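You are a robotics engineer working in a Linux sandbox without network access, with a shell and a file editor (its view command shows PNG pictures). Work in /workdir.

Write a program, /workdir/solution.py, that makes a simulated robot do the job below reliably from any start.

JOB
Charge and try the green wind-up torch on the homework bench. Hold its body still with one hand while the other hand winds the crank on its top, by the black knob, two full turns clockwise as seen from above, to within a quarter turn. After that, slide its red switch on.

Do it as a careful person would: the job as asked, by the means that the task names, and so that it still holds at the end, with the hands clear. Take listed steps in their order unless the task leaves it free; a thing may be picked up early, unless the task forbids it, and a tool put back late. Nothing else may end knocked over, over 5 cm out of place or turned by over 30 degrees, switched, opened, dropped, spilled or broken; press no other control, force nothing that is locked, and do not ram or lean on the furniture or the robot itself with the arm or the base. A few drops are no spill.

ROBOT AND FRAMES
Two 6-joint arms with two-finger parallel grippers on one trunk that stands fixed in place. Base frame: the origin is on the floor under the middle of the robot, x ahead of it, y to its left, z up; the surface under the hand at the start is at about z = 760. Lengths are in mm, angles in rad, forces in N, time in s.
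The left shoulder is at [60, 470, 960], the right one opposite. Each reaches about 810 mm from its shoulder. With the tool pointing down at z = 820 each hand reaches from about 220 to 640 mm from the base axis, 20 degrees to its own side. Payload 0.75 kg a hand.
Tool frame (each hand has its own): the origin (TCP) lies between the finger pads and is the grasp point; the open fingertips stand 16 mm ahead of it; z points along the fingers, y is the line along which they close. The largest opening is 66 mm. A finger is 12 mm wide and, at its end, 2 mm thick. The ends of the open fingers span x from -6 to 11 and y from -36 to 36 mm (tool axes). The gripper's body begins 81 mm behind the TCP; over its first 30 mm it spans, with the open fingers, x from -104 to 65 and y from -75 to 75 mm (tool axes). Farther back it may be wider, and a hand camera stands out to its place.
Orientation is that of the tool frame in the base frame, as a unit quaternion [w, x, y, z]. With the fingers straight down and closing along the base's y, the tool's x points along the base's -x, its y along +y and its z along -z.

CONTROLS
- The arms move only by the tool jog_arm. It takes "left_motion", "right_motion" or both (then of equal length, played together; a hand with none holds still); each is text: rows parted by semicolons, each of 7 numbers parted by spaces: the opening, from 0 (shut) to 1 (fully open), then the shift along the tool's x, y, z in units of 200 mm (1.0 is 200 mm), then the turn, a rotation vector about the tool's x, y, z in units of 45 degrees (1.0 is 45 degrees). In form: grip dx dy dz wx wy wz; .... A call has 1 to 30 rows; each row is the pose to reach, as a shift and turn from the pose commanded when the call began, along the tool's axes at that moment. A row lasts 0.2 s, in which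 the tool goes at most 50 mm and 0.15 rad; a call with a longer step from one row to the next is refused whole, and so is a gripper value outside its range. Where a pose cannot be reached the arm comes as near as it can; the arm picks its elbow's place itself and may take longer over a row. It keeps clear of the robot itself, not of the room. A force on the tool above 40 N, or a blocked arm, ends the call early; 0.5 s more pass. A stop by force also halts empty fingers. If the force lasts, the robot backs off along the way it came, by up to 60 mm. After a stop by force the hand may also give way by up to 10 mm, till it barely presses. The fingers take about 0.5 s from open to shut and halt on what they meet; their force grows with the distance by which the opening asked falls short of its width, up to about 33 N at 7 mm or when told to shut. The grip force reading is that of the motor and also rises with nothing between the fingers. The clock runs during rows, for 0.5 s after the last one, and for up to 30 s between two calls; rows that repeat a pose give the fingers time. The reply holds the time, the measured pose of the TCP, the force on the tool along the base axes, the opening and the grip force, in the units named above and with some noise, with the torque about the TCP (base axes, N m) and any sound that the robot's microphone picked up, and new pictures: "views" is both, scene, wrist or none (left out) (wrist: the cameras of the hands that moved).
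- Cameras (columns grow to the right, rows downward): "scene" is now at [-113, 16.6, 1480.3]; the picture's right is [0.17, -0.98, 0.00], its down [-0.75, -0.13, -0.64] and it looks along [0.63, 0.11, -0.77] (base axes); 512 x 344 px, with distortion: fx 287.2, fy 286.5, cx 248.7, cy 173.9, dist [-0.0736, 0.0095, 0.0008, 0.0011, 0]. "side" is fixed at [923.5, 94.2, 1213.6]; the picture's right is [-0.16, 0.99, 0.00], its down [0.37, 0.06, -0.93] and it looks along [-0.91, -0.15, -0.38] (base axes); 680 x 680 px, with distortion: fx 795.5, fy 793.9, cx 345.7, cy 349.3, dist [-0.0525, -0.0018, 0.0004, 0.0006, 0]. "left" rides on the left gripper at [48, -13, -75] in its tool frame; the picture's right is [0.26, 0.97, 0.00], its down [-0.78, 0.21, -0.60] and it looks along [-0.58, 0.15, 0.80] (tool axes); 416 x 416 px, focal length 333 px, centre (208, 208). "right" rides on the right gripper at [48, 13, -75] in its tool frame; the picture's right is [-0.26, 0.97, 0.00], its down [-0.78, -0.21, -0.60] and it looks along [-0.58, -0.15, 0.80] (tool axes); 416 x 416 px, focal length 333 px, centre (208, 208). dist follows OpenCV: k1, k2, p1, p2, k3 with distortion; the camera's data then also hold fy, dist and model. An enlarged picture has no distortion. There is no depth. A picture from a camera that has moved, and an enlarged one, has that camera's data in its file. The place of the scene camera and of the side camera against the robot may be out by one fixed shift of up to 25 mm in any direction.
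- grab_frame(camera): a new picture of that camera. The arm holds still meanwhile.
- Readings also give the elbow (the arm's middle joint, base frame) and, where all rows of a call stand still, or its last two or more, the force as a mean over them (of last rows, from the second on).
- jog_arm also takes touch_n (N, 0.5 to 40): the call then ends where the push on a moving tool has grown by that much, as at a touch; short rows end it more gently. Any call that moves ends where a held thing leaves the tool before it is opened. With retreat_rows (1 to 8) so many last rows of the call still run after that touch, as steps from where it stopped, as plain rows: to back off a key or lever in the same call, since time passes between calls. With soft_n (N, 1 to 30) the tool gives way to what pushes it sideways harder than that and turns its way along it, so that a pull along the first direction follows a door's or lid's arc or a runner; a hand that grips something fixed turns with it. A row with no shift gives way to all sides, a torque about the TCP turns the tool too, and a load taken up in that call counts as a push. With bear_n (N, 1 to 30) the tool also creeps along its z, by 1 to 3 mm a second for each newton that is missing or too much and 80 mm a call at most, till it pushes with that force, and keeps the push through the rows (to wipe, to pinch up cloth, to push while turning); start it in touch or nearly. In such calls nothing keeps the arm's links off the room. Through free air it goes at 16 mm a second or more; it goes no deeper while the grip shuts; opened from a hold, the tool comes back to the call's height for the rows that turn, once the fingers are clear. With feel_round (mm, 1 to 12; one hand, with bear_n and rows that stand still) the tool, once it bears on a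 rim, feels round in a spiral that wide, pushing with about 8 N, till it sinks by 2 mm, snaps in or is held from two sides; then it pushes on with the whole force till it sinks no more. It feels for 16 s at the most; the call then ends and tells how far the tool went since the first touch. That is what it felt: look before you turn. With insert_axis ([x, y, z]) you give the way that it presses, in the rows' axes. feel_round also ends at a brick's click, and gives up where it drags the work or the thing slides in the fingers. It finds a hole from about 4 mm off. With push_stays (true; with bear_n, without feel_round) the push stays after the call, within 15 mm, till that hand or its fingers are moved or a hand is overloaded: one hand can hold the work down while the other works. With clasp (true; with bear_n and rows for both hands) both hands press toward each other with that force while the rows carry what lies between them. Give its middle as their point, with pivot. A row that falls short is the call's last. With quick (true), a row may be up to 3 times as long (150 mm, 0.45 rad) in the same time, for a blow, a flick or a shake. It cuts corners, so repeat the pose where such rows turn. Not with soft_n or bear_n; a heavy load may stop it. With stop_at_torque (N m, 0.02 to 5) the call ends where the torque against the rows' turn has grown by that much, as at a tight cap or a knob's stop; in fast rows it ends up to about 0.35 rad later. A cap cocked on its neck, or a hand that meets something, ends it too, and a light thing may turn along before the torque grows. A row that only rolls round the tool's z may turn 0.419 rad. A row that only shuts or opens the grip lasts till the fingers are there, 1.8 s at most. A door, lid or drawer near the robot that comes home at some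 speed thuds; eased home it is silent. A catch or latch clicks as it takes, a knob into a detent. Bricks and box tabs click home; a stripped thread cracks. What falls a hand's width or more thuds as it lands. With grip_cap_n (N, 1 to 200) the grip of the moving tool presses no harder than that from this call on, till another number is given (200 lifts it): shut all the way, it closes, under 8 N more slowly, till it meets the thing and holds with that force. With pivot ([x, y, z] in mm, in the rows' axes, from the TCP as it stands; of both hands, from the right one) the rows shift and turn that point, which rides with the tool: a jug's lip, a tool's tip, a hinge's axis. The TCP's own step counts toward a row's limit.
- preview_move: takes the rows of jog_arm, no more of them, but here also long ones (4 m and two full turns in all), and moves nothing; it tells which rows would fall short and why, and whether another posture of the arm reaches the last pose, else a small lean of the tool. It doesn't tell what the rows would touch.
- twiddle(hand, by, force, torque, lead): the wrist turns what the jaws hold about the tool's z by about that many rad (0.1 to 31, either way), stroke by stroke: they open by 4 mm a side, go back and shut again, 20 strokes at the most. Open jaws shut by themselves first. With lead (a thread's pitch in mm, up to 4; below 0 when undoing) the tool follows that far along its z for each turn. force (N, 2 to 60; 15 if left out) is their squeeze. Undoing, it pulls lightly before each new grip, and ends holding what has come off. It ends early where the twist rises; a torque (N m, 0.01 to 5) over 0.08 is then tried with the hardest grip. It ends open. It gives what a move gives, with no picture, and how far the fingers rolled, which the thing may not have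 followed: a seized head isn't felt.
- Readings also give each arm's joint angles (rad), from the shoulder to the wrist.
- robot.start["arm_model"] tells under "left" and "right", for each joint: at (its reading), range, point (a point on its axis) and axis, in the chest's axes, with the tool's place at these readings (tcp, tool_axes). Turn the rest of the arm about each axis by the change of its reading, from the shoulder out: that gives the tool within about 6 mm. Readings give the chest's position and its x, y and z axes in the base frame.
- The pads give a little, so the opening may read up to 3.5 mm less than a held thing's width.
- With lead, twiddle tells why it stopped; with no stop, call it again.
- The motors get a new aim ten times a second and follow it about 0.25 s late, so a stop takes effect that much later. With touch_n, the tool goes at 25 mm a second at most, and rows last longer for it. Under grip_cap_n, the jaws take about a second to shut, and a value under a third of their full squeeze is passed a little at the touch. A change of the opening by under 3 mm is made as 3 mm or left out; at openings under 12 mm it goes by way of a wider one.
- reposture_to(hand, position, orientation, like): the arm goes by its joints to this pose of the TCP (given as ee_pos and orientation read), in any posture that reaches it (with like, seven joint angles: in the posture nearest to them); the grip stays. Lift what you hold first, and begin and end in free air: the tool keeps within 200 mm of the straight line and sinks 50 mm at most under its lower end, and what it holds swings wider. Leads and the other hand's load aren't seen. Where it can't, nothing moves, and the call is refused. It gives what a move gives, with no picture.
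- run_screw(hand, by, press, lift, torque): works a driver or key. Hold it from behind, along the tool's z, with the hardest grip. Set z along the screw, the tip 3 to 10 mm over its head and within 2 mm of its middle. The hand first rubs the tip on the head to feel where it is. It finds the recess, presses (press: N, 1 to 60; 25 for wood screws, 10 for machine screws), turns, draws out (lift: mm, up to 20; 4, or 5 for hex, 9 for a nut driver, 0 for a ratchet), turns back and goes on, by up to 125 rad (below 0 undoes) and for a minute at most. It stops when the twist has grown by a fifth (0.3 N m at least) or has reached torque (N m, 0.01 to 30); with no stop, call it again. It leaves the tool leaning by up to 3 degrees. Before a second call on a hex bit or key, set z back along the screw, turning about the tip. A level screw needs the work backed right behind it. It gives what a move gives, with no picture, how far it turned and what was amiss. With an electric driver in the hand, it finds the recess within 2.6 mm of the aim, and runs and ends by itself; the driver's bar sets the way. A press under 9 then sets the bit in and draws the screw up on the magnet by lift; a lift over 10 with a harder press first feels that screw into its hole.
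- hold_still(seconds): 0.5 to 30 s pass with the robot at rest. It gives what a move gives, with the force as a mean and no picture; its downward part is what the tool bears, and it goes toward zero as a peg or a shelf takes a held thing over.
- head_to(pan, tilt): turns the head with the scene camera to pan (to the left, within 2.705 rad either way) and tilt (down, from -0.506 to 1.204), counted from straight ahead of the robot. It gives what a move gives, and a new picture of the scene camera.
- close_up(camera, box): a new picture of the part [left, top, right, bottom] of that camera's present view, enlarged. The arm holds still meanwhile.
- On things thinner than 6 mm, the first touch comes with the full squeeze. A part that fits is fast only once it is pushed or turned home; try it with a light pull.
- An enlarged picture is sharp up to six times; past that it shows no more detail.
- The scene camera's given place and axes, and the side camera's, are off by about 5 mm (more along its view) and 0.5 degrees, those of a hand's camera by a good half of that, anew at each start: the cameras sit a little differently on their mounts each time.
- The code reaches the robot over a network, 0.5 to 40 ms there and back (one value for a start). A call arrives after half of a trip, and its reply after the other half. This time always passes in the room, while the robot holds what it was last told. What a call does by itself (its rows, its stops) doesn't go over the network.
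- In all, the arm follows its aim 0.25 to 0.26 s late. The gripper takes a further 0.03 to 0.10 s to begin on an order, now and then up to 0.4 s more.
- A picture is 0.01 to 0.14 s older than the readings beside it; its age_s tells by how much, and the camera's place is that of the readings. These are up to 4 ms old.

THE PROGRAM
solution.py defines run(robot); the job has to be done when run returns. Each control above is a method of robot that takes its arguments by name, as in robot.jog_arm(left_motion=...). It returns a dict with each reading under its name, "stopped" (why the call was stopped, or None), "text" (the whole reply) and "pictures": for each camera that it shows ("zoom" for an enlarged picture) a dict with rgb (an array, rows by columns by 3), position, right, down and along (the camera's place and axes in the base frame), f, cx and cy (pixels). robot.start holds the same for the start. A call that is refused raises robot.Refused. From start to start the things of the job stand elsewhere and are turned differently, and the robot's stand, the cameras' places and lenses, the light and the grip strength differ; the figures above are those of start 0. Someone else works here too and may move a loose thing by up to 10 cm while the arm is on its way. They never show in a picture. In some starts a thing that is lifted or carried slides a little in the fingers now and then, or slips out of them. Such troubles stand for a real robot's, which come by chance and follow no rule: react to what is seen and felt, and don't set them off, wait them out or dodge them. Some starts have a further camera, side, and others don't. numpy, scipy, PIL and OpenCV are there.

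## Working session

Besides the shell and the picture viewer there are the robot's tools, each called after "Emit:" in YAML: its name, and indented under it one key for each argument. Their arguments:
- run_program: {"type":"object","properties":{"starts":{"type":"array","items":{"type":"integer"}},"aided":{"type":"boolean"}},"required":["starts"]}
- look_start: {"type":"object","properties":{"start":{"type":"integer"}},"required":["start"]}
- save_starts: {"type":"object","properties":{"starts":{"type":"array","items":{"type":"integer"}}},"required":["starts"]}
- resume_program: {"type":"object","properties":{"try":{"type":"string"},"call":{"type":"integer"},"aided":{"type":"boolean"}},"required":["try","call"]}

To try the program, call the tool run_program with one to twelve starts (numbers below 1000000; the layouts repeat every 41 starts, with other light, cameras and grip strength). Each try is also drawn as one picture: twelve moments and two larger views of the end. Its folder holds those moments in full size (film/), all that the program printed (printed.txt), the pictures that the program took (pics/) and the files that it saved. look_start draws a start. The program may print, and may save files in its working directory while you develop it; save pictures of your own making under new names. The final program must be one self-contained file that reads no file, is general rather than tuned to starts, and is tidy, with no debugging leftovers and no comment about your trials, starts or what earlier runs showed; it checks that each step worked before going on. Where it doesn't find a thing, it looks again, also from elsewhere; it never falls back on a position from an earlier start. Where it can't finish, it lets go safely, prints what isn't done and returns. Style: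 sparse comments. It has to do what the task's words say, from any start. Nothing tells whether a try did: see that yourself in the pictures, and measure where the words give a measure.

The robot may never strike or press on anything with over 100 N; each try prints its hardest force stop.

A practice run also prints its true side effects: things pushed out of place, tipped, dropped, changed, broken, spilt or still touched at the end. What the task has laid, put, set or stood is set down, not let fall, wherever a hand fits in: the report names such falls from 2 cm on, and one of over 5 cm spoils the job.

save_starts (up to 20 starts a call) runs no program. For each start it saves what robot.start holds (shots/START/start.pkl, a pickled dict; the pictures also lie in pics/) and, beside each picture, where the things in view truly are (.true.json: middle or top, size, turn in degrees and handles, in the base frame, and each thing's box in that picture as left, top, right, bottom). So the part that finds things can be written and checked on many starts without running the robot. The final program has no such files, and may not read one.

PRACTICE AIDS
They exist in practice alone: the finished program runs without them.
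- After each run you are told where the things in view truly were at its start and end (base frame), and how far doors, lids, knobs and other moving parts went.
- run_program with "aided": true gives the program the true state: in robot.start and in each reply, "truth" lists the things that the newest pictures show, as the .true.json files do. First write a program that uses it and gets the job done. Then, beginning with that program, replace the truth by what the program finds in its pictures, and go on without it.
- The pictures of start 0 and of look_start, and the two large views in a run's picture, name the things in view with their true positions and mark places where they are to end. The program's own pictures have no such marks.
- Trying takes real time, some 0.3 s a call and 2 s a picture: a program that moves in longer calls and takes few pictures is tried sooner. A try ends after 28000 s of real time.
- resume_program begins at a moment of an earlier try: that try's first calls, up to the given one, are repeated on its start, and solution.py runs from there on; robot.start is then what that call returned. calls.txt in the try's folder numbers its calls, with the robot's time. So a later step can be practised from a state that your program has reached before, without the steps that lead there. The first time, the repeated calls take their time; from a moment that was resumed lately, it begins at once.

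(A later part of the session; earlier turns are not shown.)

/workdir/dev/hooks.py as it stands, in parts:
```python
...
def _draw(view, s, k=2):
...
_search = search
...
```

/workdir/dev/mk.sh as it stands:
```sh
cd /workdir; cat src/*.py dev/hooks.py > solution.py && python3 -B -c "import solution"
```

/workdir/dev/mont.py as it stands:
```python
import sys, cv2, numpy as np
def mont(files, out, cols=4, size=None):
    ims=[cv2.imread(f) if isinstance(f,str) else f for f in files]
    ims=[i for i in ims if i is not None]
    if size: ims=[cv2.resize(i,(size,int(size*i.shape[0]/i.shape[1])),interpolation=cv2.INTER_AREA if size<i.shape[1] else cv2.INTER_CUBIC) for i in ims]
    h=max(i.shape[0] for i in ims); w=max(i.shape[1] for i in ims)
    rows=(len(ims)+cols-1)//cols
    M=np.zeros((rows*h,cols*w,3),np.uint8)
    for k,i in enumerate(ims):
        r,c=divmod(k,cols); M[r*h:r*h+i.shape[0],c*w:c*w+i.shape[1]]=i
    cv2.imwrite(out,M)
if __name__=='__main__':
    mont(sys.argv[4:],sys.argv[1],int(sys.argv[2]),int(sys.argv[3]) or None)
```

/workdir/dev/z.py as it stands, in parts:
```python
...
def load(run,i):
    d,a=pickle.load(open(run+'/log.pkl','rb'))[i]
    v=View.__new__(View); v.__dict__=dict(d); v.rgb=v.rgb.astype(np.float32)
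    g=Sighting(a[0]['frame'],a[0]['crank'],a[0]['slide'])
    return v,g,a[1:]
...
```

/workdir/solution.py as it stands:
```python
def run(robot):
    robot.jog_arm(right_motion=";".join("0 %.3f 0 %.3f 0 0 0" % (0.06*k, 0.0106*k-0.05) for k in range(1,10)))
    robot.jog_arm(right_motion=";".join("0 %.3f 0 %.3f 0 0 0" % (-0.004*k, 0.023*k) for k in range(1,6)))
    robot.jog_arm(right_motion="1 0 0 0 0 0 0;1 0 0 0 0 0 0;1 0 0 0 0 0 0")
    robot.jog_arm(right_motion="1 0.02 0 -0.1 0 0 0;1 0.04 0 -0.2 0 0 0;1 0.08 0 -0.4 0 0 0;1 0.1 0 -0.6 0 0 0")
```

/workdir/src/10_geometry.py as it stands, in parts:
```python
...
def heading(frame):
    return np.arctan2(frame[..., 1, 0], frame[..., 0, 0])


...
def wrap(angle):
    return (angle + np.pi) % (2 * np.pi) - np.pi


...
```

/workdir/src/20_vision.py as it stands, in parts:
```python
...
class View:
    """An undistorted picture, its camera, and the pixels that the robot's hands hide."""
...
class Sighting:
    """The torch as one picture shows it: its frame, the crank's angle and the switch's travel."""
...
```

View /tmp/m.png

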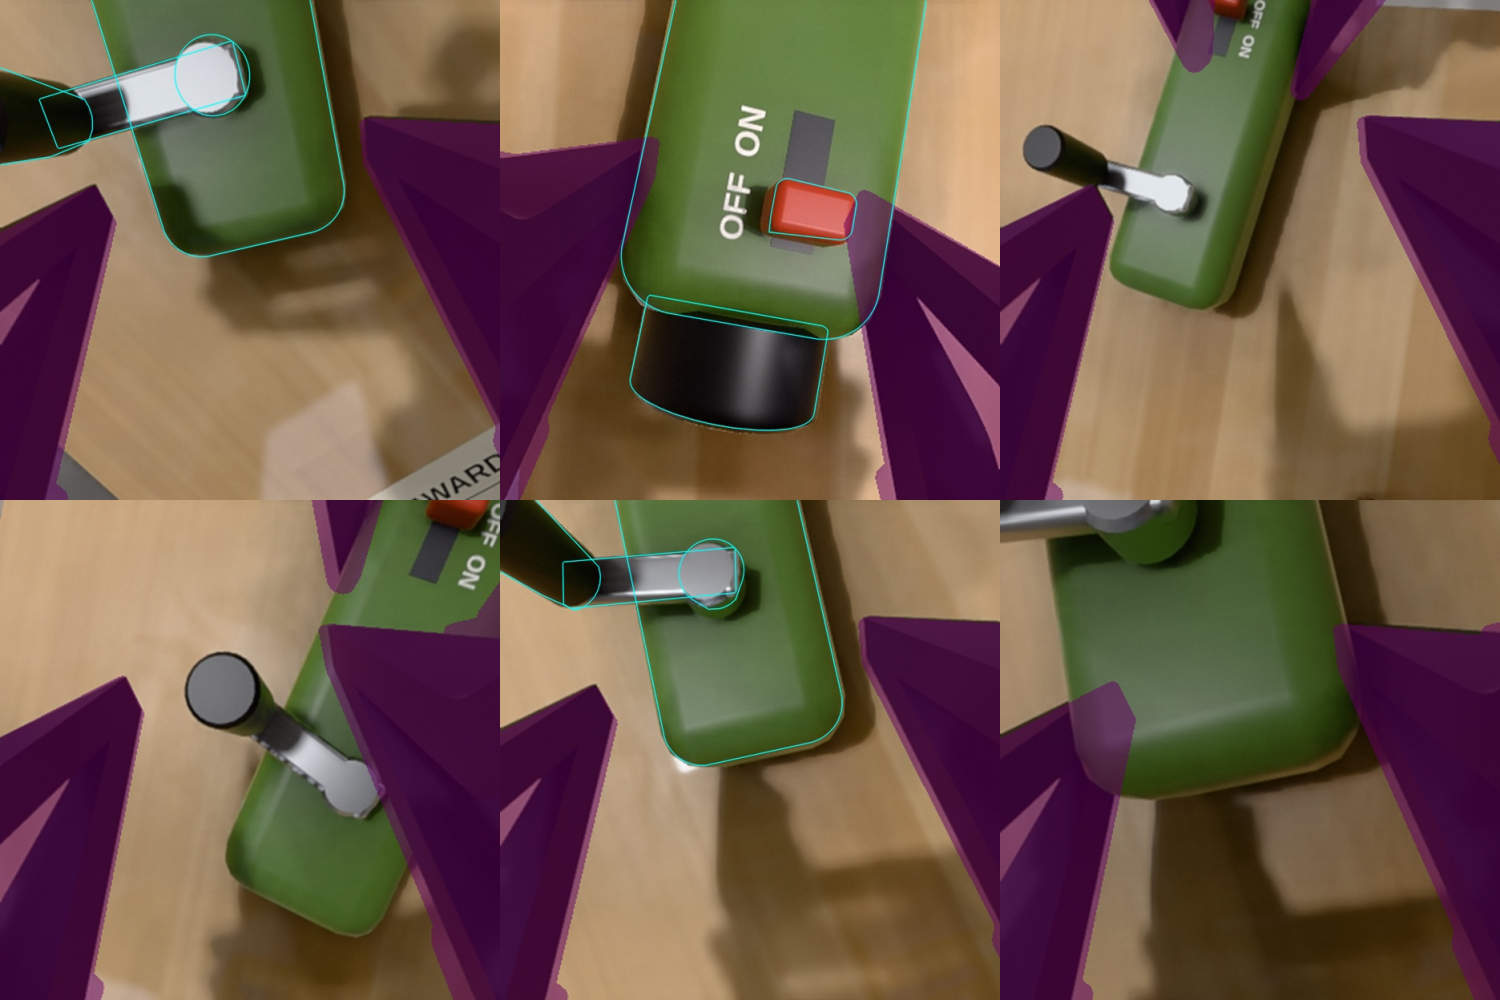

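```bash
cd /workdir && sh dev/mk.sh; cat dev/z.py; cat > dev/why.py <<'E'
import sys, pickle, numpy as np, cv2
sys.path.insert(0,'/workdir')
import solution as S
run=sys.argv[1]
L=pickle.load(open('runs/%s/log.pkl'%run,'rb'))
orig=S.Sighting.sound
def sound(self):
    r=orig(self)
    print('   ',r,self.frame[:3,3],np.degrees(S.heading(self.frame)).round(1),'crank %.0f'%np.degrees(S.wrap(self.crank)),list(self.matched.values()),list(self.sought.values()),self.doubt,'%.2f %.2f'%(self.green_inside,self.green_around))
    sound.last=self
    return r
S.Sighting.sound=sound
for i in map(int,sys.argv[2:]):
    d,a=L[i]
    v=S.View.__new__(S.View); v.__dict__.update(d); v.rgb=v.rgb.astype(np.float32)
    g=S.Sighting(None,0,0); g.__dict__.update(a[0])
    print(i)
    s=S._search(v,g,*a[1:])
    cv2.imwrite('/tmp/why%d.jpg'%i,S._draw(v,s or sound.last,1.5))
E
python3 -B dev/why.py 018_start2 13 35 40; python3 dev/mont.py /tmp/m.png 3 600 /tmp/why13.jpg /tmp/why35.jpg /tmp/why40.jpg
```

```text
exec(open('/workdir/dev/tv.py').read().split('def toolpose')[0])
def load(run,i):
    d,a=pickle.load(open(run+'/log.pkl','rb'))[i]
    v=View.__new__(View); v.__dict__=dict(d); v.rgb=v.rgb.astype(np.float32)
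    g=Sighting(a[0]['frame'],a[0]['crank'],a[0]['slide'])
    return v,g,a[1:]
if __name__=='__main__':
  ims=[]
  for run,i in (('runs/017_start2',23),('runs/017_start2',26),('runs/016_start2',13),('runs/016_start2',4),('runs/016_start0',4),('runs/017_start4',26)):
    v,g,a=load(run,i)
    s=fit_outline(v,g,a[2],(8,5,3,3)); print(s.matched,s.sought,s.doubt)
    im=np.clip(v.rgb,0,255).astype(np.uint8)[...,::-1].copy(); k=2
    im=cv2.resize(im,None,fx=k,fy=k,interpolation=cv2.INTER_CUBIC)
    P=torch_parts(s.frame,s.crank,s.slide)['body']
    for pts,col in ((v.facing(P),(255,255,0)),(P[0],(0,0,255))):
        sp,px,_=v.outline(pts,8)
        for p in px: cv2.circle(im,tuple(np.round(p*k+.5).astype(int)),1,col,-1)
    ims.append(im)
  cv2.imwrite('/tmp/m.png',np.vstack([np.hstack(ims[:3]),np.hstack(ims[3:])])[::,::])
13
    False [458.7  -2.8 760.9] -100.9 crank -89 [41, 7, 0, 33, 13] [72, 9, 0, 44, 18] [0.2 0.3 0.5 0.4 0.5 0.3 0.7 0.4] 0.67 0.00
    False [458.8  -2.8 761. ] -100.9 crank -89 [41, 6, 0, 33, 14] [72, 9, 0, 44, 19] [0.2 0.3 0.5 0.4 0.5 0.3 0.6 0.4] 0.67 0.00
35
    False [460.   -4.9 761. ] -102.3 crank -104 [65, 5, 0, 45, 29] [65, 20, 0, 50, 30] [0.1 0.1 0.4 0.2 0.3 0.1 0.6 0.4] 0.92 0.00
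    False [460.   -4.9 761. ] -102.3 crank -104 [65, 5, 0, 45, 29] [65, 20, 0, 50, 30] [0.1 0.1 0.4 0.2 0.3 0.1 0.6 0.4] 0.92 0.00
40
    False [458.1  -3.7 760.7] -103.1 crank -99 [22, 0, 0, 0, 18] [76, 0, 0, 0, 18] [0.3 1.  1.3 1.  0.9 0.7 1.2 0.5] 0.90 0.00
    False [458.5  -3.6 761.3] -103.4 crank -99 [22, 0, 0, 0, 18] [77, 0, 0, 0, 18] [0.3 1.  1.3 1.  0.9 0.7 1.1 0.5] 0.89 0.00
```

View /tmp/m.png

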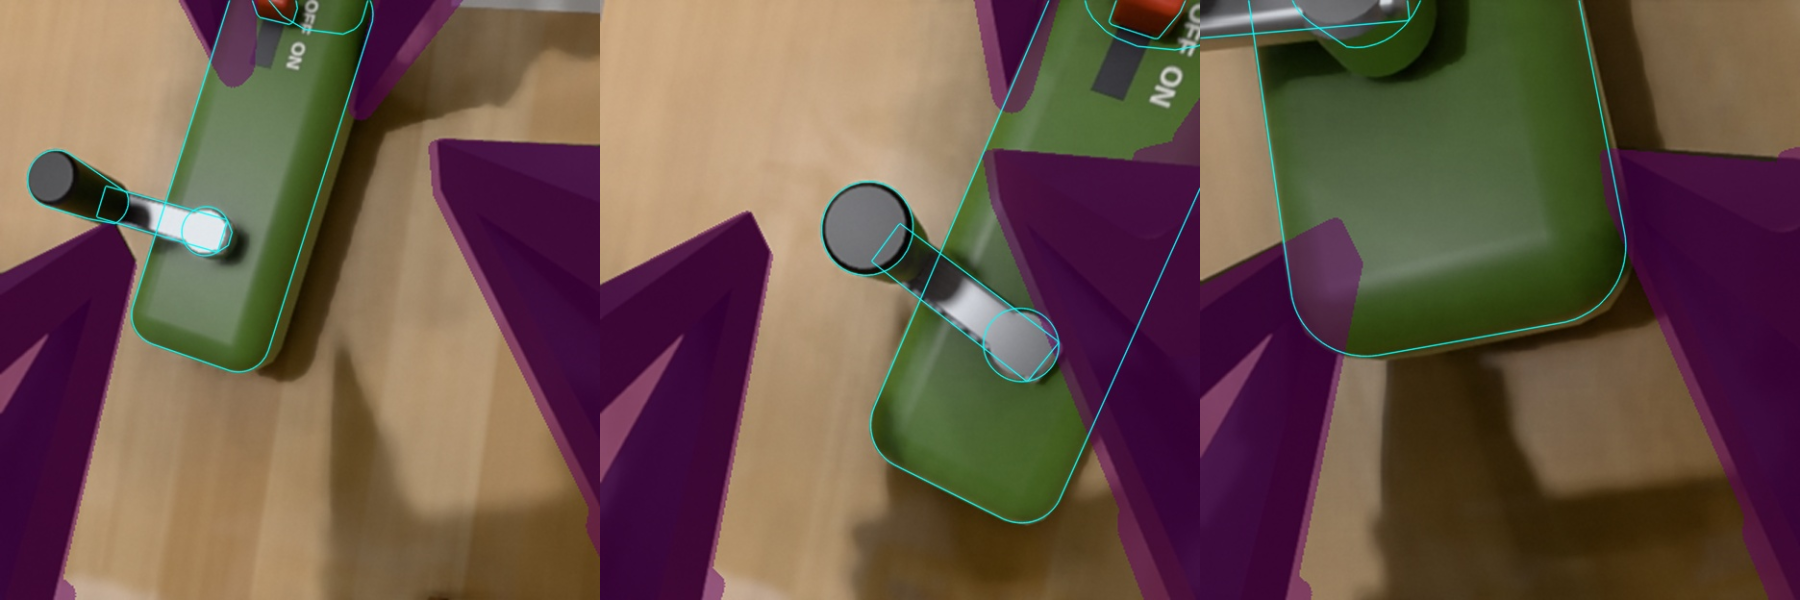

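```bash
cd /workdir && grep -E " (324.7|68.[0-9]|69.[0-9]|7[0-9].[0-9]) s" runs/018_start0/calls.txt; sed -n 66,74p runs/018_start0/printed.txt | cut -c1-150; cat > solution.py <<'E'
import numpy as np
from scipy.spatial.transform import Rotation
def run(robot):
    r=robot.start
    h='left' if r['left_finger_gap']<60 else 'right'
    def show(r):
        t={x['name']:x for x in r.get('truth') or []}
        print(r[h+'_ee_pos'], r[h+'_contact_force'], r[h+'_finger_gap'], [(n,t[n]['centre'],t[n].get('tilt')) for n in t if 'torch' in n])
    show(r)
    w,x,y,z=r[h+'_orientation']; R=Rotation.from_quat([x,y,z,w]).as_matrix()
    def go(d,n=3):
        v=R.T@np.array(d)/200
        show(robot.jog_arm(**{h+'_motion':';'.join('0 %.4f %.4f %.4f 0 0 0'%tuple(v*k/n) for k in range(1,n+1))},views='wrist'))
    go([0,0,20]); go([0,0,10]); go([0,0,0],10); go([30,0,0]); go([-30,0,0]); go([0,0,0],10)
E
```

```text
49 68.0 s jog_arm
50 68.0 s grab_frame
51 69.4 s jog_arm
52 74.3 s jog_arm
53 75.2 s jog_arm
54 76.2 s jog_arm
55 76.2 s grab_frame
56 78.3 s jog_arm
57 78.3 s grab_frame
279 324.7 s jog_arm
    corr right [-2.9 -1.8  4.3] [ 0.5 -1.3  0.1]
  r t=64.8 rows=5 tool=[409.  -74.8 784.2] lag=[  4 -10  -7  -4   5   7] F=[0.8, 0.0, 5.1] gap=65.5/0.1   T [417.0, -31.0, 782.0] yaw 89.0 tilt 0 cran
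  r t=65.8 rows=2 tool=[408.  -77.2 782.8] lag=[  4  30  -7 -14   3  21] F=[-3.8, -2.1, -7.4] gap=65.5/0.0   T [417.0, -31.0, 782.0] yaw 89.0 tilt 0 c
  r t=66.7 rows=2 tool=[409.7 -75.3 786.9] lag=[ 3 31 -8 -2  5  7] F=[5.9, 4.8, -8.4] gap=65.5/0.0   T [417.0, -31.0, 782.0] yaw 89.0 tilt 0 crank 0.0
  r t=68.0 rows=3 tool=[410.7 -75.9 787.2] lag=[ 2 30 -9 -6  3  6] F=[3.7, 3.4, -2.8] gap=54.5/33.0   T [418.0, -32.0, 783.0] yaw 89.0 tilt 0 crank 0.
FIT 11 [407.2 -28.8 762.3] yaw 92.3 tilt [-0.3  0.4] crank -91.5 slide -0.3 [56, 53, 56, 0, 0] [58, 61, 81, 0, 0] [0.1 0.1 0.1 0.1 0.2 0.1 4.  0.2] g 
    corr right [-2.7 -3.2  1.7] [ 0.8 -1.  -0.4]
  r t=69.4 rows=3 tool=[411.  -77.2 784.3] lag=[  0 -44 -23   9  11   9] F=[4.7, -0.8, 20.0] gap=54.5/33.1   T [418.0, -32.0, 782.0] yaw 89.0 tilt 0 c
>> wind left
```

Emit:
resume_program:
  try: "018_start0"
  call: 279
  aided: true

```text
start 0: the program ran to its end; ended at 334 s after 6 calls; force stops 0; side effects: torch is still touched; picture: runs/025_start0/film.png
truly, at the start (base frame, mm): wind-up torch middle [385.0, -29.0, 782.0], turned -162.0 degrees; torch crank middle [341.0, -19.0, 823.0], turned to -0.0 degrees (shut 0.0, open 360.0); wind-up torch switch middle [425.0, -12.0, 811.0], slid to 0.0 (shut 0.0, open 14.0); reading award middle [430.0, -300.0, 760.0], its own corners [[360.0, -408.0, 760.0], [508.0, -402.0, 760.0], [500.0, -192.0, 760.0], [352.0, -198.0, 760.0]], 100% lying open; rubber stamp middle [615.0, -140.0, 794.0], turned -85.0 degrees
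truly, at the end (base frame, mm): wind-up torch middle [417.0, -29.0, 793.0], turned 88.0 degrees; torch crank middle [442.0, 3.0, 834.0], turned to 732.1 degrees (shut 0.0, open 360.0); rubber stamp middle [615.0, -140.0, 794.0], turned -85.0 degrees; sums worksheet middle [680.0, 200.0, 760.0], its own corners [[575.0, 274.0, 760.0], [575.0, 126.0, 760.0], [785.0, 126.0, 760.0], [785.0, 274.0, 760.0]], 100% lying open; reading award middle [430.0, -300.0, 760.0], its own corners [[360.0, -408.0, 760.0], [508.0, -402.0, 760.0], [500.0, -192.0, 760.0], [352.0, -198.0, 760.0]], 100% lying open; red ink pad middle [700.0, -155.0, 766.0], turned -90.0 degrees; bench left drawer middle [523.0, 364.0, 647.0], slid to 0.0 (shut 0.0, open 328.0); bench right drawer middle [523.0, -304.0, 647.0], slid to 0.0 (shut 0.0, open 328.0); battery tester middle [625.0, 405.0, 775.0], turned -90.0 degrees; reading log pad middle [670.0, -295.0, 764.0], turned -92.0 degrees; yellow tape cassette middle [795.0, -170.0, 769.0], turned -86.0 degrees; big pink eraser middle [615.0, -435.0, 769.0], turned -82.0 degrees; hundreds rod bottom bead middle [595.0, -555.0, 781.0], slid to -0.0 (shut 0.0, open 23.0)
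truly, parts that move: torch crank turns from 0 (shut) to 360 (open) degrees: -0 at the start, -0 to 732.1 on the way, 732.1 at the end; wind-up torch switch slides from 0 (shut) to 14 (open) mm: 0 at the start, 0 to 14 on the way, 14 at the end; bench right drawer slides from 0 (shut) to 328 (open) mm: 0 at the start, 0 to 0 on the way, 0 at the end; battery tester key slides from 0 (shut) to 2 (open) mm: -0 at the start, -0 to -0 on the way, -0 at the end; bench left drawer slides from 0 (shut) to 328 (open) mm: 0 at the start, 0 to 0 on the way, 0 at the end; label maker power key slides from 0 (shut) to 2 (open) mm: -0 at the start, -0 to -0 on the way, -0 at the end; hundreds rod bottom bead slides from 0 (shut) to 23 (open) mm: -0 at the start, -0 to -0 on the way, -0 at the end
[422.6, 40.3, 781.1] [-0.1, -0.8, -1.6] 55.0 [('wind-up torch', [419.0, -32.0, 783.0], 0), ('torch crank', [443.0, 1.0, 823.0], None), ('wind-up torch switch', [422.0, -61.0, 811.0], None)]
[420.5, 42.9, 783.2] [8.0, -7.9, -13.5] 55.0 [('wind-up torch', [417.0, -29.0, 784.0], 1), ('torch crank', [441.0, 4.0, 824.0], None), ('wind-up torch switch', [421.0, -59.0, 811.0], None)]
[420.4, 43.2, 791.1] [5.3, -5.3, -13.4] 55.0 [('wind-up torch', [417.0, -28.0, 791.0], 1), ('torch crank', [441.0, 4.0, 832.0], None), ('wind-up torch switch', [421.0, -58.0, 819.0], None)]
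[420.5, 42.9, 792.5] [5.9, -5.9, -12.0] 55.0 [('wind-up torch', [417.0, -28.0, 792.0], 1), ('torch crank', [441.0, 4.0, 833.0], None), ('wind-up torch switch', [421.0, -59.0, 820.0], None)]
[452.4, 40.0, 814.3] [-15.4, 9.9, 0.8] 55.0 [('wind-up torch', [449.0, -31.0, 815.0], 0), ('torch crank', [472.0, 2.0, 856.0], None), ('wind-up torch switch', [452.0, -61.0, 843.0], None)]
[421.1, 42.7, 792.8] [14.5, -10.9, -11.7] 55.0 [('wind-up torch', [417.0, -29.0, 792.0], 2), ('torch crank', [442.0, 4.0, 833.0], None), ('wind-up torch switch', [421.0, -59.0, 820.0], None)]
[421.1, 42.6, 793.3] [12.5, -8.5, -11.4] 55.0 [('wind-up torch', [417.0, -29.0, 793.0], 2), ('torch crank', [442.0, 3.0, 834.0], None), ('wind-up torch switch', [421.0, -59.0, 820.0], None)]
```

Emit:
resume_program:
  try: "018_start0"
  call: 49
  aided: true

```text
start 0: the program ran to its end; ended at 78 s after 6 calls; force stops 0; side effects: torch is still touched; picture: runs/026_start0/film.png
truly, at the start (base frame, mm): wind-up torch middle [385.0, -29.0, 782.0], turned -162.0 degrees; torch crank middle [341.0, -19.0, 823.0], turned to -0.0 degrees (shut 0.0, open 360.0); wind-up torch switch middle [425.0, -12.0, 811.0], slid to 0.0 (shut 0.0, open 14.0); reading award middle [430.0, -300.0, 760.0], its own corners [[360.0, -408.0, 760.0], [508.0, -402.0, 760.0], [500.0, -192.0, 760.0], [352.0, -198.0, 760.0]], 100% lying open; rubber stamp middle [615.0, -140.0, 794.0], turned -85.0 degrees
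truly, at the end (base frame, mm): wind-up torch middle [417.0, -34.0, 807.0], turned 89.0 degrees; torch crank middle [441.0, 4.0, 848.0], turned to 0.0 degrees (shut 0.0, open 360.0); wind-up torch switch middle [420.0, -78.0, 835.0], slid to 0.0 (shut 0.0, open 14.0); rubber stamp middle [615.0, -140.0, 794.0], turned -85.0 degrees; reading award middle [430.0, -300.0, 760.0], its own corners [[360.0, -408.0, 760.0], [508.0, -402.0, 760.0], [500.0, -192.0, 760.0], [352.0, -198.0, 760.0]], 100% lying open; bench right drawer middle [523.0, -304.0, 647.0], slid to 0.0 (shut 0.0, open 328.0); red ink pad middle [700.0, -155.0, 766.0], turned -90.0 degrees; reading log pad middle [670.0, -295.0, 764.0], turned -92.0 degrees; sums worksheet middle [680.0, 200.0, 760.0], its own corners [[575.0, 274.0, 760.0], [575.0, 126.0, 760.0], [785.0, 126.0, 760.0], [785.0, 274.0, 760.0]], 100% lying open; yellow tape cassette middle [795.0, -170.0, 769.0], turned -86.0 degrees; big pink eraser middle [615.0, -435.0, 769.0], turned -82.0 degrees; battery tester key middle [605.0, 373.0, 779.0], slid to -0.0 (shut 0.0, open 2.0)
truly, parts that move: torch crank turns from 0 (shut) to 360 (open) degrees: -0 at the start, -0 to -0 on the way, 0 at the end; wind-up torch switch slides from 0 (shut) to 14 (open) mm: 0 at the start, 0 to 0 on the way, 0 at the end; bench right drawer slides from 0 (shut) to 328 (open) mm: 0 at the start, 0 to 0 on the way, 0 at the end; battery tester key slides from 0 (shut) to 2 (open) mm: -0 at the start, -0 to -0 on the way, -0 at the end; bench left drawer slides from 0 (shut) to 328 (open) mm: 0 at the start, 0 to 0 on the way, 0 at the end; label maker power key slides from 0 (shut) to 2 (open) mm: -0 at the start, -0 to -0 on the way, -0 at the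 end; label maker delete key slides from 0 (shut) to 2 (open) mm: -0 at the start, -0 to -0 on the way, -0 at the end
[413.7, -74.3, 782.6] [3.4, 3.2, -2.2] 54.5 [('wind-up torch', [418.0, -32.0, 783.0], 0), ('torch crank', [441.0, 7.0, 824.0], None), ('wind-up torch switch', [421.0, -75.0, 811.0], None)]
[413.9, -74.7, 797.2] [11.0, 7.8, -14.1] 54.5 [('wind-up torch', [418.0, -32.0, 797.0], 0), ('torch crank', [442.0, 6.0, 838.0], None), ('wind-up torch switch', [421.0, -75.0, 826.0], None)]
[413.3, -74.8, 807.6] [12.3, 11.1, -14.0] 54.5 [('wind-up torch', [418.0, -32.0, 808.0], 0), ('torch crank', [441.0, 6.0, 849.0], None), ('wind-up torch switch', [421.0, -75.0, 836.0], None)]
[412.9, -75.1, 807.9] [11.1, 8.7, -12.7] 54.5 [('wind-up torch', [417.0, -32.0, 808.0], 0), ('torch crank', [441.0, 6.0, 849.0], None), ('wind-up torch switch', [420.0, -75.0, 837.0], None)]
[443.2, -75.1, 825.1] [-15.1, -9.2, -0.4] 54.5 [('wind-up torch', [447.0, -32.0, 827.0], 2), ('torch crank', [470.0, 6.0, 869.0], None), ('wind-up torch switch', [450.0, -76.0, 854.0], None)]
[412.7, -77.4, 806.2] [14.9, 9.3, -10.9] 54.5 [('wind-up torch', [417.0, -34.0, 807.0], 0), ('torch crank', [441.0, 4.0, 847.0], None), ('wind-up torch switch', [420.0, -78.0, 835.0], None)]
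[412.3, -77.5, 806.7] [13.5, 8.8, -11.4] 54.5 [('wind-up torch', [417.0, -34.0, 807.0], 0), ('torch crank', [441.0, 4.0, 848.0], None), ('wind-up torch switch', [420.0, -78.0, 835.0], None)]
```

Emit:
resume_program:
  try: "018_start2"
  call: 25
  aided: true

```text
start 2: the program ran to its end; ended at 50 s after 6 calls; force stops 0; side effects: torch is still touched; picture: runs/027_start2/film.png
truly, at the start (base frame, mm): wind-up torch middle [525.0, -38.0, 782.0], turned -118.0 degrees; torch crank middle [486.0, -61.0, 823.0], turned to 0.0 degrees (shut 0.0, open 360.0); wind-up torch switch middle [542.0, 3.0, 811.0], slid to 0.0 (shut 0.0, open 14.0); reading award middle [380.0, -350.0, 760.0], its own corners [[310.0, -458.0, 760.0], [458.0, -452.0, 760.0], [450.0, -242.0, 760.0], [302.0, -248.0, 760.0]], 100% lying open; rubber stamp middle [565.0, -190.0, 794.0], turned -85.0 degrees
truly, at the end (base frame, mm): wind-up torch middle [458.0, -45.0, 787.0], turned -118.0 degrees; torch crank middle [423.0, -68.0, 830.0], turned to -0.0 degrees (shut 0.0, open 360.0); wind-up torch switch middle [477.0, -4.0, 813.0], slid to -0.0 (shut 0.0, open 14.0); rubber stamp middle [565.0, -190.0, 794.0], turned -85.0 degrees; red ink pad middle [650.0, -205.0, 766.0], turned -90.0 degrees; reading award middle [380.0, -350.0, 760.0], its own corners [[310.0, -458.0, 760.0], [458.0, -452.0, 760.0], [450.0, -242.0, 760.0], [302.0, -248.0, 760.0]], 100% lying open; bench right drawer middle [473.0, -354.0, 647.0], slid to 0.0 (shut 0.0, open 328.0); reading log pad middle [620.0, -345.0, 764.0], turned -92.0 degrees; sums worksheet middle [630.0, 150.0, 760.0], its own corners [[525.0, 224.0, 760.0], [525.0, 76.0, 760.0], [735.0, 76.0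, 760.0], [735.0, 224.0, 760.0]], 100% lying open; yellow tape cassette middle [745.0, -220.0, 769.0], turned -86.0 degrees; battery tester key middle [555.0, 323.0, 779.0], slid to -0.0 (shut 0.0, open 2.0); big pink eraser middle [565.0, -485.0, 769.0], turned -82.0 degrees; label maker power key middle [820.0, -213.0, 788.0], slid to -0.0 (shut 0.0, open 2.0); calculator plus key middle [558.0, 478.0, 776.0], slid to -0.0 (shut 0.0, open 2.0); calculator equals key middle [557.0, 504.0, 776.0], slid to -0.0 (shut 0.0, open 2.0); battery tester middle [575.0, 355.0, 775.0], turned -90.0 degrees
truly, parts that move: torch crank turns from 0 (shut) to 360 (open) degrees: 0 at the start, 0 to 0 on the way, -0 at the end; wind-up torch switch slides from 0 (shut) to 14 (open) mm: 0 at the start, 0 to 0 on the way, -0 at the end; bench right drawer slides from 0 (shut) to 328 (open) mm: 0 at the start, 0 to 0 on the way, 0 at the end; battery tester key slides from 0 (shut) to 2 (open) mm: -0 at the start, -0 to -0 on the way, -0 at the end; label maker power key slides from 0 (shut) to 2 (open) mm: -0 at the start, -0 to -0 on the way, -0 at the end; calculator plus key slides from 0 (shut) to 2 (open) mm: -0 at the start, -0 to -0 on the way, -0 at the end; calculator equals key slides from 0 (shut) to 2 (open) mm: -0 at the start, -0 to -0 on the way, -0 at the end; label maker delete key slides from 0 (shut) to 2 (open) mm: -0 at the start, -0 to -0 on the way, -0 at the end
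[431.2, -97.3, 788.9] [-2.3, -1.1, 6.4] 55.3 [('wind-up torch', [460.0, -38.0, 783.0], 0), ('torch crank', [422.0, -63.0, 823.0], None), ('wind-up torch switch', [475.0, 3.0, 811.0], None)]
[426.3, -101.5, 789.5] [8.2, 7.7, -7.8] 55.3 [('wind-up torch', [455.0, -43.0, 783.0], 0), ('torch crank', [418.0, -67.0, 824.0], None), ('wind-up torch switch', [471.0, -2.0, 811.0], None)]
[423.7, -104.0, 791.5] [7.3, 7.8, -12.0] 55.3 [('wind-up torch', [453.0, -45.0, 784.0], 1), ('torch crank', [416.0, -69.0, 825.0], None), ('wind-up torch switch', [469.0, -4.0, 812.0], None)]
[423.7, -104.3, 792.2] [6.8, 7.2, -11.0] 54.9 [('wind-up torch', [453.0, -45.0, 784.0], 1), ('torch crank', [416.0, -69.0, 826.0], None), ('wind-up torch switch', [469.0, -4.0, 812.0], None)]
[454.7, -102.5, 809.3] [-16.9, -11.9, 0.5] 54.9 [('wind-up torch', [483.0, -43.0, 794.0], 9), ('torch crank', [451.0, -63.0, 841.0], None), ('wind-up torch switch', [501.0, 1.0, 815.0], None)]
[428.8, -102.8, 796.3] [16.9, 12.5, -7.6] 54.6 [('wind-up torch', [459.0, -44.0, 787.0], 4), ('torch crank', [424.0, -67.0, 831.0], None), ('wind-up torch switch', [478.0, -4.0, 813.0], None)]
[427.5, -103.1, 796.4] [14.7, 10.9, -8.3] 54.6 [('wind-up torch', [458.0, -45.0, 787.0], 4), ('torch crank', [423.0, -68.0, 830.0], None), ('wind-up torch switch', [477.0, -4.0, 813.0], None)]
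```

```bash
cd /workdir && cat > solution.py <<'E'
def run(robot):
    robot.jog_arm(right_motion=";".join("0 %.3f 0 %.3f 0 0 0" % (-0.005*k, 0.03*k) for k in range(1,6)))
    robot.jog_arm(right_motion=";".join("0 %.3f 0 %.3f 0 0 0" % (-0.06*k, 0.0*k) for k in range(1,9)))
    robot.jog_arm(right_motion="1 0 0 0 0 0 0;1 0 0 0 0 0 0;1 0 0 0 0 0 0")
    robot.jog_arm(right_motion="1 0.02 0 -0.1 0 0 0;1 0.04 0 -0.2 0 0 0;1 0.08 0 -0.4 0 0 0;1 0.1 0 -0.6 0 0 0")
E
```

```text
(no output)
```

Emit:
resume_program:
  try: "018_start0"
  call: 28

```text
start 0: the program ran to its end; ended at 46 s after 4 calls; force stops 0; side effects: torch was pushed out of place; picture: runs/028_start0/film.png
truly, at the start (base frame, mm): wind-up torch middle [385.0, -29.0, 782.0], turned -162.0 degrees; torch crank middle [341.0, -19.0, 823.0], turned to -0.0 degrees (shut 0.0, open 360.0); wind-up torch switch middle [425.0, -12.0, 811.0], slid to 0.0 (shut 0.0, open 14.0); reading award middle [430.0, -300.0, 760.0], its own corners [[360.0, -408.0, 760.0], [508.0, -402.0, 760.0], [500.0, -192.0, 760.0], [352.0, -198.0, 760.0]], 100% lying open; rubber stamp middle [615.0, -140.0, 794.0], turned -85.0 degrees
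truly, at the end (base frame, mm): wind-up torch middle [469.0, -82.0, 782.0], turned -168.0 degrees; torch crank middle [427.0, -67.0, 823.0], turned to 0.1 degrees (shut 0.0, open 360.0); wind-up torch switch middle [511.0, -69.0, 811.0], slid to 0.0 (shut 0.0, open 14.0); rubber stamp middle [615.0, -140.0, 794.0], turned -85.0 degrees; reading award middle [430.0, -300.0, 760.0], its own corners [[360.0, -408.0, 760.0], [508.0, -402.0, 760.0], [500.0, -192.0, 760.0], [352.0, -198.0, 760.0]], 100% lying open; red ink pad middle [700.0, -155.0, 766.0], turned -90.0 degrees; reading log pad middle [670.0, -295.0, 764.0], turned -92.0 degrees; bench right drawer middle [523.0, -304.0, 647.0], slid to 0.0 (shut 0.0, open 328.0); sums worksheet middle [680.0, 200.0, 760.0], its own corners [[575.0, 274.0, 760.0], [575.0, 126.0, 760.0], [785.0, 126.0, 760.0], [785.0, 274.0, 760.0]], 100% lying open; battery tester key middle [605.0, 373.0, 779.0], slid to -0.0 (shut 0.0, open 2.0); label maker print key middle [870.0, -287.0, 788.0], slid to -0.0 (shut 0.0, open 2.0)
truly, parts that move: torch crank turns from 0 (shut) to 360 (open) degrees: -0 at the start, -0 to 0.1 on the way, 0.1 at the end; wind-up torch switch slides from 0 (shut) to 14 (open) mm: 0 at the start, 0 to 0 on the way, 0 at the end; bench right drawer slides from 0 (shut) to 328 (open) mm: 0 at the start, 0 to 0 on the way, 0 at the end; battery tester key slides from 0 (shut) to 2 (open) mm: -0 at the start, -0 to -0 on the way, -0 at the end; label maker power key slides from 0 (shut) to 2 (open) mm: -0 at the start, -0 to -0 on the way, -0 at the end; label maker delete key slides from 0 (shut) to 2 (open) mm: -0 at the start, -0 to -0 on the way, -0 at the end; label maker print key slides from 0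 (shut) to 2 (open) mm: -0 at the start, -0 to -0 on the way, -0 at the end
```

Emit:
resume_program:
  try: "018_start0"
  call: 29

```text
start 0: the program ran to its end; ended at 47 s after 4 calls; force stops 0; side effects: torch was pushed out of place; picture: runs/029_start0/film.png
truly, at the start (base frame, mm): wind-up torch middle [385.0, -29.0, 782.0], turned -162.0 degrees; torch crank middle [341.0, -19.0, 823.0], turned to -0.0 degrees (shut 0.0, open 360.0); wind-up torch switch middle [425.0, -12.0, 811.0], slid to 0.0 (shut 0.0, open 14.0); reading award middle [430.0, -300.0, 760.0], its own corners [[360.0, -408.0, 760.0], [508.0, -402.0, 760.0], [500.0, -192.0, 760.0], [352.0, -198.0, 760.0]], 100% lying open; rubber stamp middle [615.0, -140.0, 794.0], turned -85.0 degrees
truly, at the end (base frame, mm): wind-up torch middle [475.0, -82.0, 782.0], turned -168.0 degrees; torch crank middle [433.0, -67.0, 823.0], turned to 0.1 degrees (shut 0.0, open 360.0); wind-up torch switch middle [517.0, -70.0, 811.0], slid to 0.0 (shut 0.0, open 14.0); rubber stamp middle [615.0, -140.0, 794.0], turned -85.0 degrees; reading award middle [430.0, -300.0, 760.0], its own corners [[360.0, -408.0, 760.0], [508.0, -402.0, 760.0], [500.0, -192.0, 760.0], [352.0, -198.0, 760.0]], 100% lying open; red ink pad middle [700.0, -155.0, 766.0], turned -90.0 degrees; reading log pad middle [670.0, -295.0, 764.0], turned -92.0 degrees; bench right drawer middle [523.0, -304.0, 647.0], slid to 0.0 (shut 0.0, open 328.0); sums worksheet middle [680.0, 200.0, 760.0], its own corners [[575.0, 274.0, 760.0], [575.0, 126.0, 760.0], [785.0, 126.0, 760.0], [785.0, 274.0, 760.0]], 100% lying open; battery tester key middle [605.0, 373.0, 779.0], slid to -0.0 (shut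 0.0, open 2.0); label maker print key middle [870.0, -287.0, 788.0], slid to -0.0 (shut 0.0, open 2.0)
truly, parts that move: torch crank turns from 0 (shut) to 360 (open) degrees: -0 at the start, -0 to 0.1 on the way, 0.1 at the end; wind-up torch switch slides from 0 (shut) to 14 (open) mm: 0 at the start, 0 to 0 on the way, 0 at the end; bench right drawer slides from 0 (shut) to 328 (open) mm: 0 at the start, 0 to 0 on the way, 0 at the end; battery tester key slides from 0 (shut) to 2 (open) mm: -0 at the start, -0 to -0 on the way, -0 at the end; label maker power key slides from 0 (shut) to 2 (open) mm: -0 at the start, -0 to -0 on the way, -0 at the end; label maker delete key slides from 0 (shut) to 2 (open) mm: -0 at the start, -0 to -0 on the way, -0 at the end; label maker print key slides from 0 (shut) to 2 (open) mm: -0 at the start, -0 to -0 on the way, -0 at the end
```

```bash
cd /workdir && cat > solution.py <<'E'
def run(robot):
    robot.jog_arm(right_motion=";".join("0 %.3f 0 %.3f 0 0 0" % (0.06*k, 0.02*k) for k in range(1,9)))
    robot.jog_arm(right_motion="1 0 0 0 0 0 0;1 0 0 0 0 0 0;1 0 0 0 0 0 0")
    robot.jog_arm(right_motion="1 0.02 0 -0.1 0 0 0;1 0.04 0 -0.2 0 0 0;1 0.08 0 -0.4 0 0 0;1 0.1 0 -0.6 0 0 0")
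E
```

```text
(no output)
```

Emit:
resume_program:
  try: "018_start0"
  call: 34

```text
start 0: the program ran to its end; ended at 55 s after 3 calls; force stops 0; side effects: none; picture: runs/030_start0/film.png
truly, at the start (base frame, mm): wind-up torch middle [385.0, -29.0, 782.0], turned -162.0 degrees; torch crank middle [341.0, -19.0, 823.0], turned to -0.0 degrees (shut 0.0, open 360.0); wind-up torch switch middle [425.0, -12.0, 811.0], slid to 0.0 (shut 0.0, open 14.0); reading award middle [430.0, -300.0, 760.0], its own corners [[360.0, -408.0, 760.0], [508.0, -402.0, 760.0], [500.0, -192.0, 760.0], [352.0, -198.0, 760.0]], 100% lying open; rubber stamp middle [615.0, -140.0, 794.0], turned -85.0 degrees
truly, at the end (base frame, mm): wind-up torch middle [419.0, 55.0, 782.0], turned 88.0 degrees; torch crank middle [443.0, 93.0, 823.0], turned to 0.0 degrees (shut 0.0, open 360.0); wind-up torch switch middle [421.0, 11.0, 811.0], slid to 0.0 (shut 0.0, open 14.0); sums worksheet middle [680.0, 200.0, 760.0], its own corners [[575.0, 274.0, 760.0], [575.0, 126.0, 760.0], [785.0, 126.0, 760.0], [785.0, 274.0, 760.0]], 100% lying open; reading award middle [430.0, -300.0, 760.0], its own corners [[360.0, -408.0, 760.0], [508.0, -402.0, 760.0], [500.0, -192.0, 760.0], [352.0, -198.0, 760.0]], 100% lying open; red ink pad middle [700.0, -155.0, 766.0], turned -90.0 degrees; bench left drawer middle [523.0, 364.0, 647.0], slid to 0.0 (shut 0.0, open 328.0); battery tester key middle [605.0, 373.0, 779.0], slid to -0.0 (shut 0.0, open 2.0); bench right drawer middle [523.0, -304.0, 647.0], slid to 0.0 (shut 0.0, open 328.0); battery tester middle [625.0, 405.0, 775.0], turned -90.0 degrees; reading log pad middle [670.0, -295.0, 764.0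], turned -92.0 degrees; yellow tape cassette middle [795.0, -170.0, 769.0], turned -86.0 degrees
truly, parts that move: torch crank turns from 0 (shut) to 360 (open) degrees: -0 at the start, -0 to -0 on the way, 0 at the end; wind-up torch switch slides from 0 (shut) to 14 (open) mm: 0 at the start, 0 to 0 on the way, 0 at the end; bench right drawer slides from 0 (shut) to 328 (open) mm: 0 at the start, 0 to 0 on the way, 0 at the end; battery tester key slides from 0 (shut) to 2 (open) mm: -0 at the start, -0 to -0 on the way, -0 at the end; bench left drawer slides from 0 (shut) to 328 (open) mm: 0 at the start, 0 to 0 on the way, 0 at the end
```

```bash
cd /workdir && cat > /tmp/exp.py <<'E'
def run(robot):
    def show(r):
        t={x['name']:x for x in r.get('truth') or []}
        print(t['wind-up torch']['centre'])
    show(robot.jog_arm(right_motion="0 0 0 %.4f 0 0 0" % (-UP/200), views='wrist'))
    if WAIT: robot.hold_still(seconds=WAIT)
    robot.jog_arm(right_motion=";".join("0 %.3f 0 %.3f 0 0 0" % (-0.005*k, (0.03+UP/1000)*k) for k in range(1,6)))
    robot.jog_arm(right_motion=";".join("0 %.3f 0 %.3f 0 0 0" % (-0.06*k, 0.0*k) for k in range(1,9)))
    robot.jog_arm(right_motion="1 0 0 0 0 0 0;1 0 0 0 0 0 0;1 0 0 0 0 0 0")
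    robot.jog_arm(right_motion="1 0.02 0 -0.1 0 0 0;1 0.04 0 -0.2 0 0 0;1 0.08 0 -0.4 0 0 0;1 0.1 0 -0.6 0 0 0")
E
(echo "UP=0.1; WAIT=10"; cat /tmp/exp.py) > solution.py
```

```text
(no output)
```

Emit:
resume_program:
  try: "018_start0"
  call: 29
  aided: true

```text
start 0: the program ran to its end; ended at 58 s after 6 calls; force stops 0; side effects: torch was pushed out of place; picture: runs/031_start0/film.png
truly, at the start (base frame, mm): wind-up torch middle [385.0, -29.0, 782.0], turned -162.0 degrees; torch crank middle [341.0, -19.0, 823.0], turned to -0.0 degrees (shut 0.0, open 360.0); wind-up torch switch middle [425.0, -12.0, 811.0], slid to 0.0 (shut 0.0, open 14.0); reading award middle [430.0, -300.0, 760.0], its own corners [[360.0, -408.0, 760.0], [508.0, -402.0, 760.0], [500.0, -192.0, 760.0], [352.0, -198.0, 760.0]], 100% lying open; rubber stamp middle [615.0, -140.0, 794.0], turned -85.0 degrees
truly, at the end (base frame, mm): wind-up torch middle [475.0, -82.0, 782.0], turned -169.0 degrees; torch crank middle [433.0, -66.0, 823.0], turned to -0.1 degrees (shut 0.0, open 360.0); wind-up torch switch middle [517.0, -69.0, 811.0], slid to 0.0 (shut 0.0, open 14.0); rubber stamp middle [615.0, -140.0, 794.0], turned -85.0 degrees; reading award middle [430.0, -300.0, 760.0], its own corners [[360.0, -408.0, 760.0], [508.0, -402.0, 760.0], [500.0, -192.0, 760.0], [352.0, -198.0, 760.0]], 100% lying open; red ink pad middle [700.0, -155.0, 766.0], turned -90.0 degrees; reading log pad middle [670.0, -295.0, 764.0], turned -92.0 degrees; bench right drawer middle [523.0, -304.0, 647.0], slid to 0.0 (shut 0.0, open 328.0); sums worksheet middle [680.0, 200.0, 760.0], its own corners [[575.0, 274.0, 760.0], [575.0, 126.0, 760.0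], [785.0, 126.0, 760.0], [785.0, 274.0, 760.0]], 100% lying open; battery tester key middle [605.0, 373.0, 779.0], slid to -0.0 (shut 0.0, open 2.0); label maker print key middle [870.0, -287.0, 788.0], slid to -0.0 (shut 0.0, open 2.0)
truly, parts that move: torch crank turns from 0 (shut) to 360 (open) degrees: -0 at the start, -0.1 to -0 on the way, -0.1 at the end; wind-up torch switch slides from 0 (shut) to 14 (open) mm: 0 at the start, 0 to 0 on the way, 0 at the end; bench right drawer slides from 0 (shut) to 328 (open) mm: 0 at the start, 0 to 0 on the way, 0 at the end; battery tester key slides from 0 (shut) to 2 (open) mm: -0 at the start, -0 to -0 on the way, -0 at the end; label maker power key slides from 0 (shut) to 2 (open) mm: -0 at the start, -0 to -0 on the way, -0 at the end; label maker delete key slides from 0 (shut) to 2 (open) mm: -0 at the start, -0 to -0 on the way, -0 at the end; label maker print key slides from 0 (shut) to 2 (open) mm: -0 at the start, -0 to -0 on the way, -0 at the end
[408.0, -102.0, 793.0]
```

```bash
cd /workdir && (echo "UP=6; WAIT=0"; cat /tmp/exp.py) > solution.py
```

```text
(no output)
```

Emit:
resume_program:
  try: "018_start0"
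  call: 29
  aided: true

```text
start 0: the program ran to its end; ended at 48 s after 5 calls; force stops 0; side effects: torch was pushed out of place; picture: runs/032_start0/film.png
truly, at the start (base frame, mm): wind-up torch middle [385.0, -29.0, 782.0], turned -162.0 degrees; torch crank middle [341.0, -19.0, 823.0], turned to -0.0 degrees (shut 0.0, open 360.0); wind-up torch switch middle [425.0, -12.0, 811.0], slid to 0.0 (shut 0.0, open 14.0); reading award middle [430.0, -300.0, 760.0], its own corners [[360.0, -408.0, 760.0], [508.0, -402.0, 760.0], [500.0, -192.0, 760.0], [352.0, -198.0, 760.0]], 100% lying open; rubber stamp middle [615.0, -140.0, 794.0], turned -85.0 degrees
truly, at the end (base frame, mm): wind-up torch middle [474.0, -82.0, 782.0], turned -168.0 degrees; torch crank middle [432.0, -67.0, 823.0], turned to 0.1 degrees (shut 0.0, open 360.0); wind-up torch switch middle [516.0, -69.0, 811.0], slid to 0.0 (shut 0.0, open 14.0); rubber stamp middle [615.0, -140.0, 794.0], turned -85.0 degrees; reading award middle [430.0, -300.0, 760.0], its own corners [[360.0, -408.0, 760.0], [508.0, -402.0, 760.0], [500.0, -192.0, 760.0], [352.0, -198.0, 760.0]], 100% lying open; red ink pad middle [700.0, -155.0, 766.0], turned -90.0 degrees; reading log pad middle [670.0, -295.0, 764.0], turned -92.0 degrees; bench right drawer middle [523.0, -304.0, 647.0], slid to 0.0 (shut 0.0, open 328.0); sums worksheet middle [680.0, 200.0, 760.0], its own corners [[575.0, 274.0, 760.0], [575.0, 126.0, 760.0], [785.0, 126.0, 760.0], [785.0, 274.0, 760.0]], 100% lying open; battery tester key middle [605.0, 373.0, 779.0], slid to -0.0 (shut 0.0, open 2.0); label maker print key middle [870.0, -287.0, 788.0], slid to -0.0 (shut 0.0, open 2.0)
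truly, parts that move: torch crank turns from 0 (shut) to 360 (open) degrees: -0 at the start, -0 to 0.1 on the way, 0.1 at the end; wind-up torch switch slides from 0 (shut) to 14 (open) mm: 0 at the start, 0 to 0 on the way, 0 at the end; bench right drawer slides from 0 (shut) to 328 (open) mm: 0 at the start, 0 to 0 on the way, 0 at the end; battery tester key slides from 0 (shut) to 2 (open) mm: -0 at the start, -0 to -0 on the way, -0 at the end; label maker power key slides from 0 (shut) to 2 (open) mm: -0 at the start, -0 to -0 on the way, -0 at the end; label maker delete key slides from 0 (shut) to 2 (open) mm: -0 at the start, -0 to -0 on the way, -0 at the end; label maker print key slides from 0 (shut) to 2 (open) mm: -0 at the start, -0 to -0 on the way, -0 at the end
[407.0, -103.0, 796.0]
```

```bash
cd /workdir && (echo "UP=9.5; WAIT=0"; cat /tmp/exp.py) > solution.py
```

```text
(no output)
```

Emit:
resume_program:
  try: "018_start0"
  call: 29
  aided: true

```text
start 0: the program ran to its end; ended at 48 s after 5 calls; force stops 0; side effects: torch was pushed out of place; picture: runs/033_start0/film.png
truly, at the start (base frame, mm): wind-up torch middle [385.0, -29.0, 782.0], turned -162.0 degrees; torch crank middle [341.0, -19.0, 823.0], turned to -0.0 degrees (shut 0.0, open 360.0); wind-up torch switch middle [425.0, -12.0, 811.0], slid to 0.0 (shut 0.0, open 14.0); reading award middle [430.0, -300.0, 760.0], its own corners [[360.0, -408.0, 760.0], [508.0, -402.0, 760.0], [500.0, -192.0, 760.0], [352.0, -198.0, 760.0]], 100% lying open; rubber stamp middle [615.0, -140.0, 794.0], turned -85.0 degrees
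truly, at the end (base frame, mm): wind-up torch middle [474.0, -81.0, 782.0], turned -169.0 degrees; torch crank middle [432.0, -66.0, 823.0], turned to 0.1 degrees (shut 0.0, open 360.0); wind-up torch switch middle [516.0, -69.0, 811.0], slid to 0.0 (shut 0.0, open 14.0); rubber stamp middle [615.0, -140.0, 794.0], turned -85.0 degrees; reading award middle [430.0, -300.0, 760.0], its own corners [[360.0, -408.0, 760.0], [508.0, -402.0, 760.0], [500.0, -192.0, 760.0], [352.0, -198.0, 760.0]], 100% lying open; red ink pad middle [700.0, -155.0, 766.0], turned -90.0 degrees; reading log pad middle [670.0, -295.0, 764.0], turned -92.0 degrees; bench right drawer middle [523.0, -304.0, 647.0], slid to 0.0 (shut 0.0, open 328.0); sums worksheet middle [680.0, 200.0, 760.0], its own corners [[575.0, 274.0, 760.0], [575.0, 126.0, 760.0], [785.0, 126.0, 760.0], [785.0, 274.0, 760.0]], 100% lying open; battery tester key middle [605.0, 373.0, 779.0], slid to -0.0 (shut 0.0, open 2.0); label maker print key middle [870.0, -287.0, 788.0], slid to -0.0 (shut 0.0, open 2.0)
truly, parts that move: torch crank turns from 0 (shut) to 360 (open) degrees: -0 at the start, -0 to 0.1 on the way, 0.1 at the end; wind-up torch switch slides from 0 (shut) to 14 (open) mm: 0 at the start, 0 to 0 on the way, 0 at the end; bench right drawer slides from 0 (shut) to 328 (open) mm: 0 at the start, 0 to 0 on the way, 0 at the end; battery tester key slides from 0 (shut) to 2 (open) mm: -0 at the start, -0 to -0 on the way, -0 at the end; label maker power key slides from 0 (shut) to 2 (open) mm: -0 at the start, -0 to -0 on the way, -0 at the end; label maker delete key slides from 0 (shut) to 2 (open) mm: -0 at the start, -0 to -0 on the way, -0 at the end; label maker print key slides from 0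 (shut) to 2 (open) mm: -0 at the start, -0 to -0 on the way, -0 at the end
[407.0, -103.0, 799.0]
```

```bash
cd /workdir && (echo "UP=22; WAIT=0"; cat /tmp/exp.py) > solution.py
```

```text
(no output)
```

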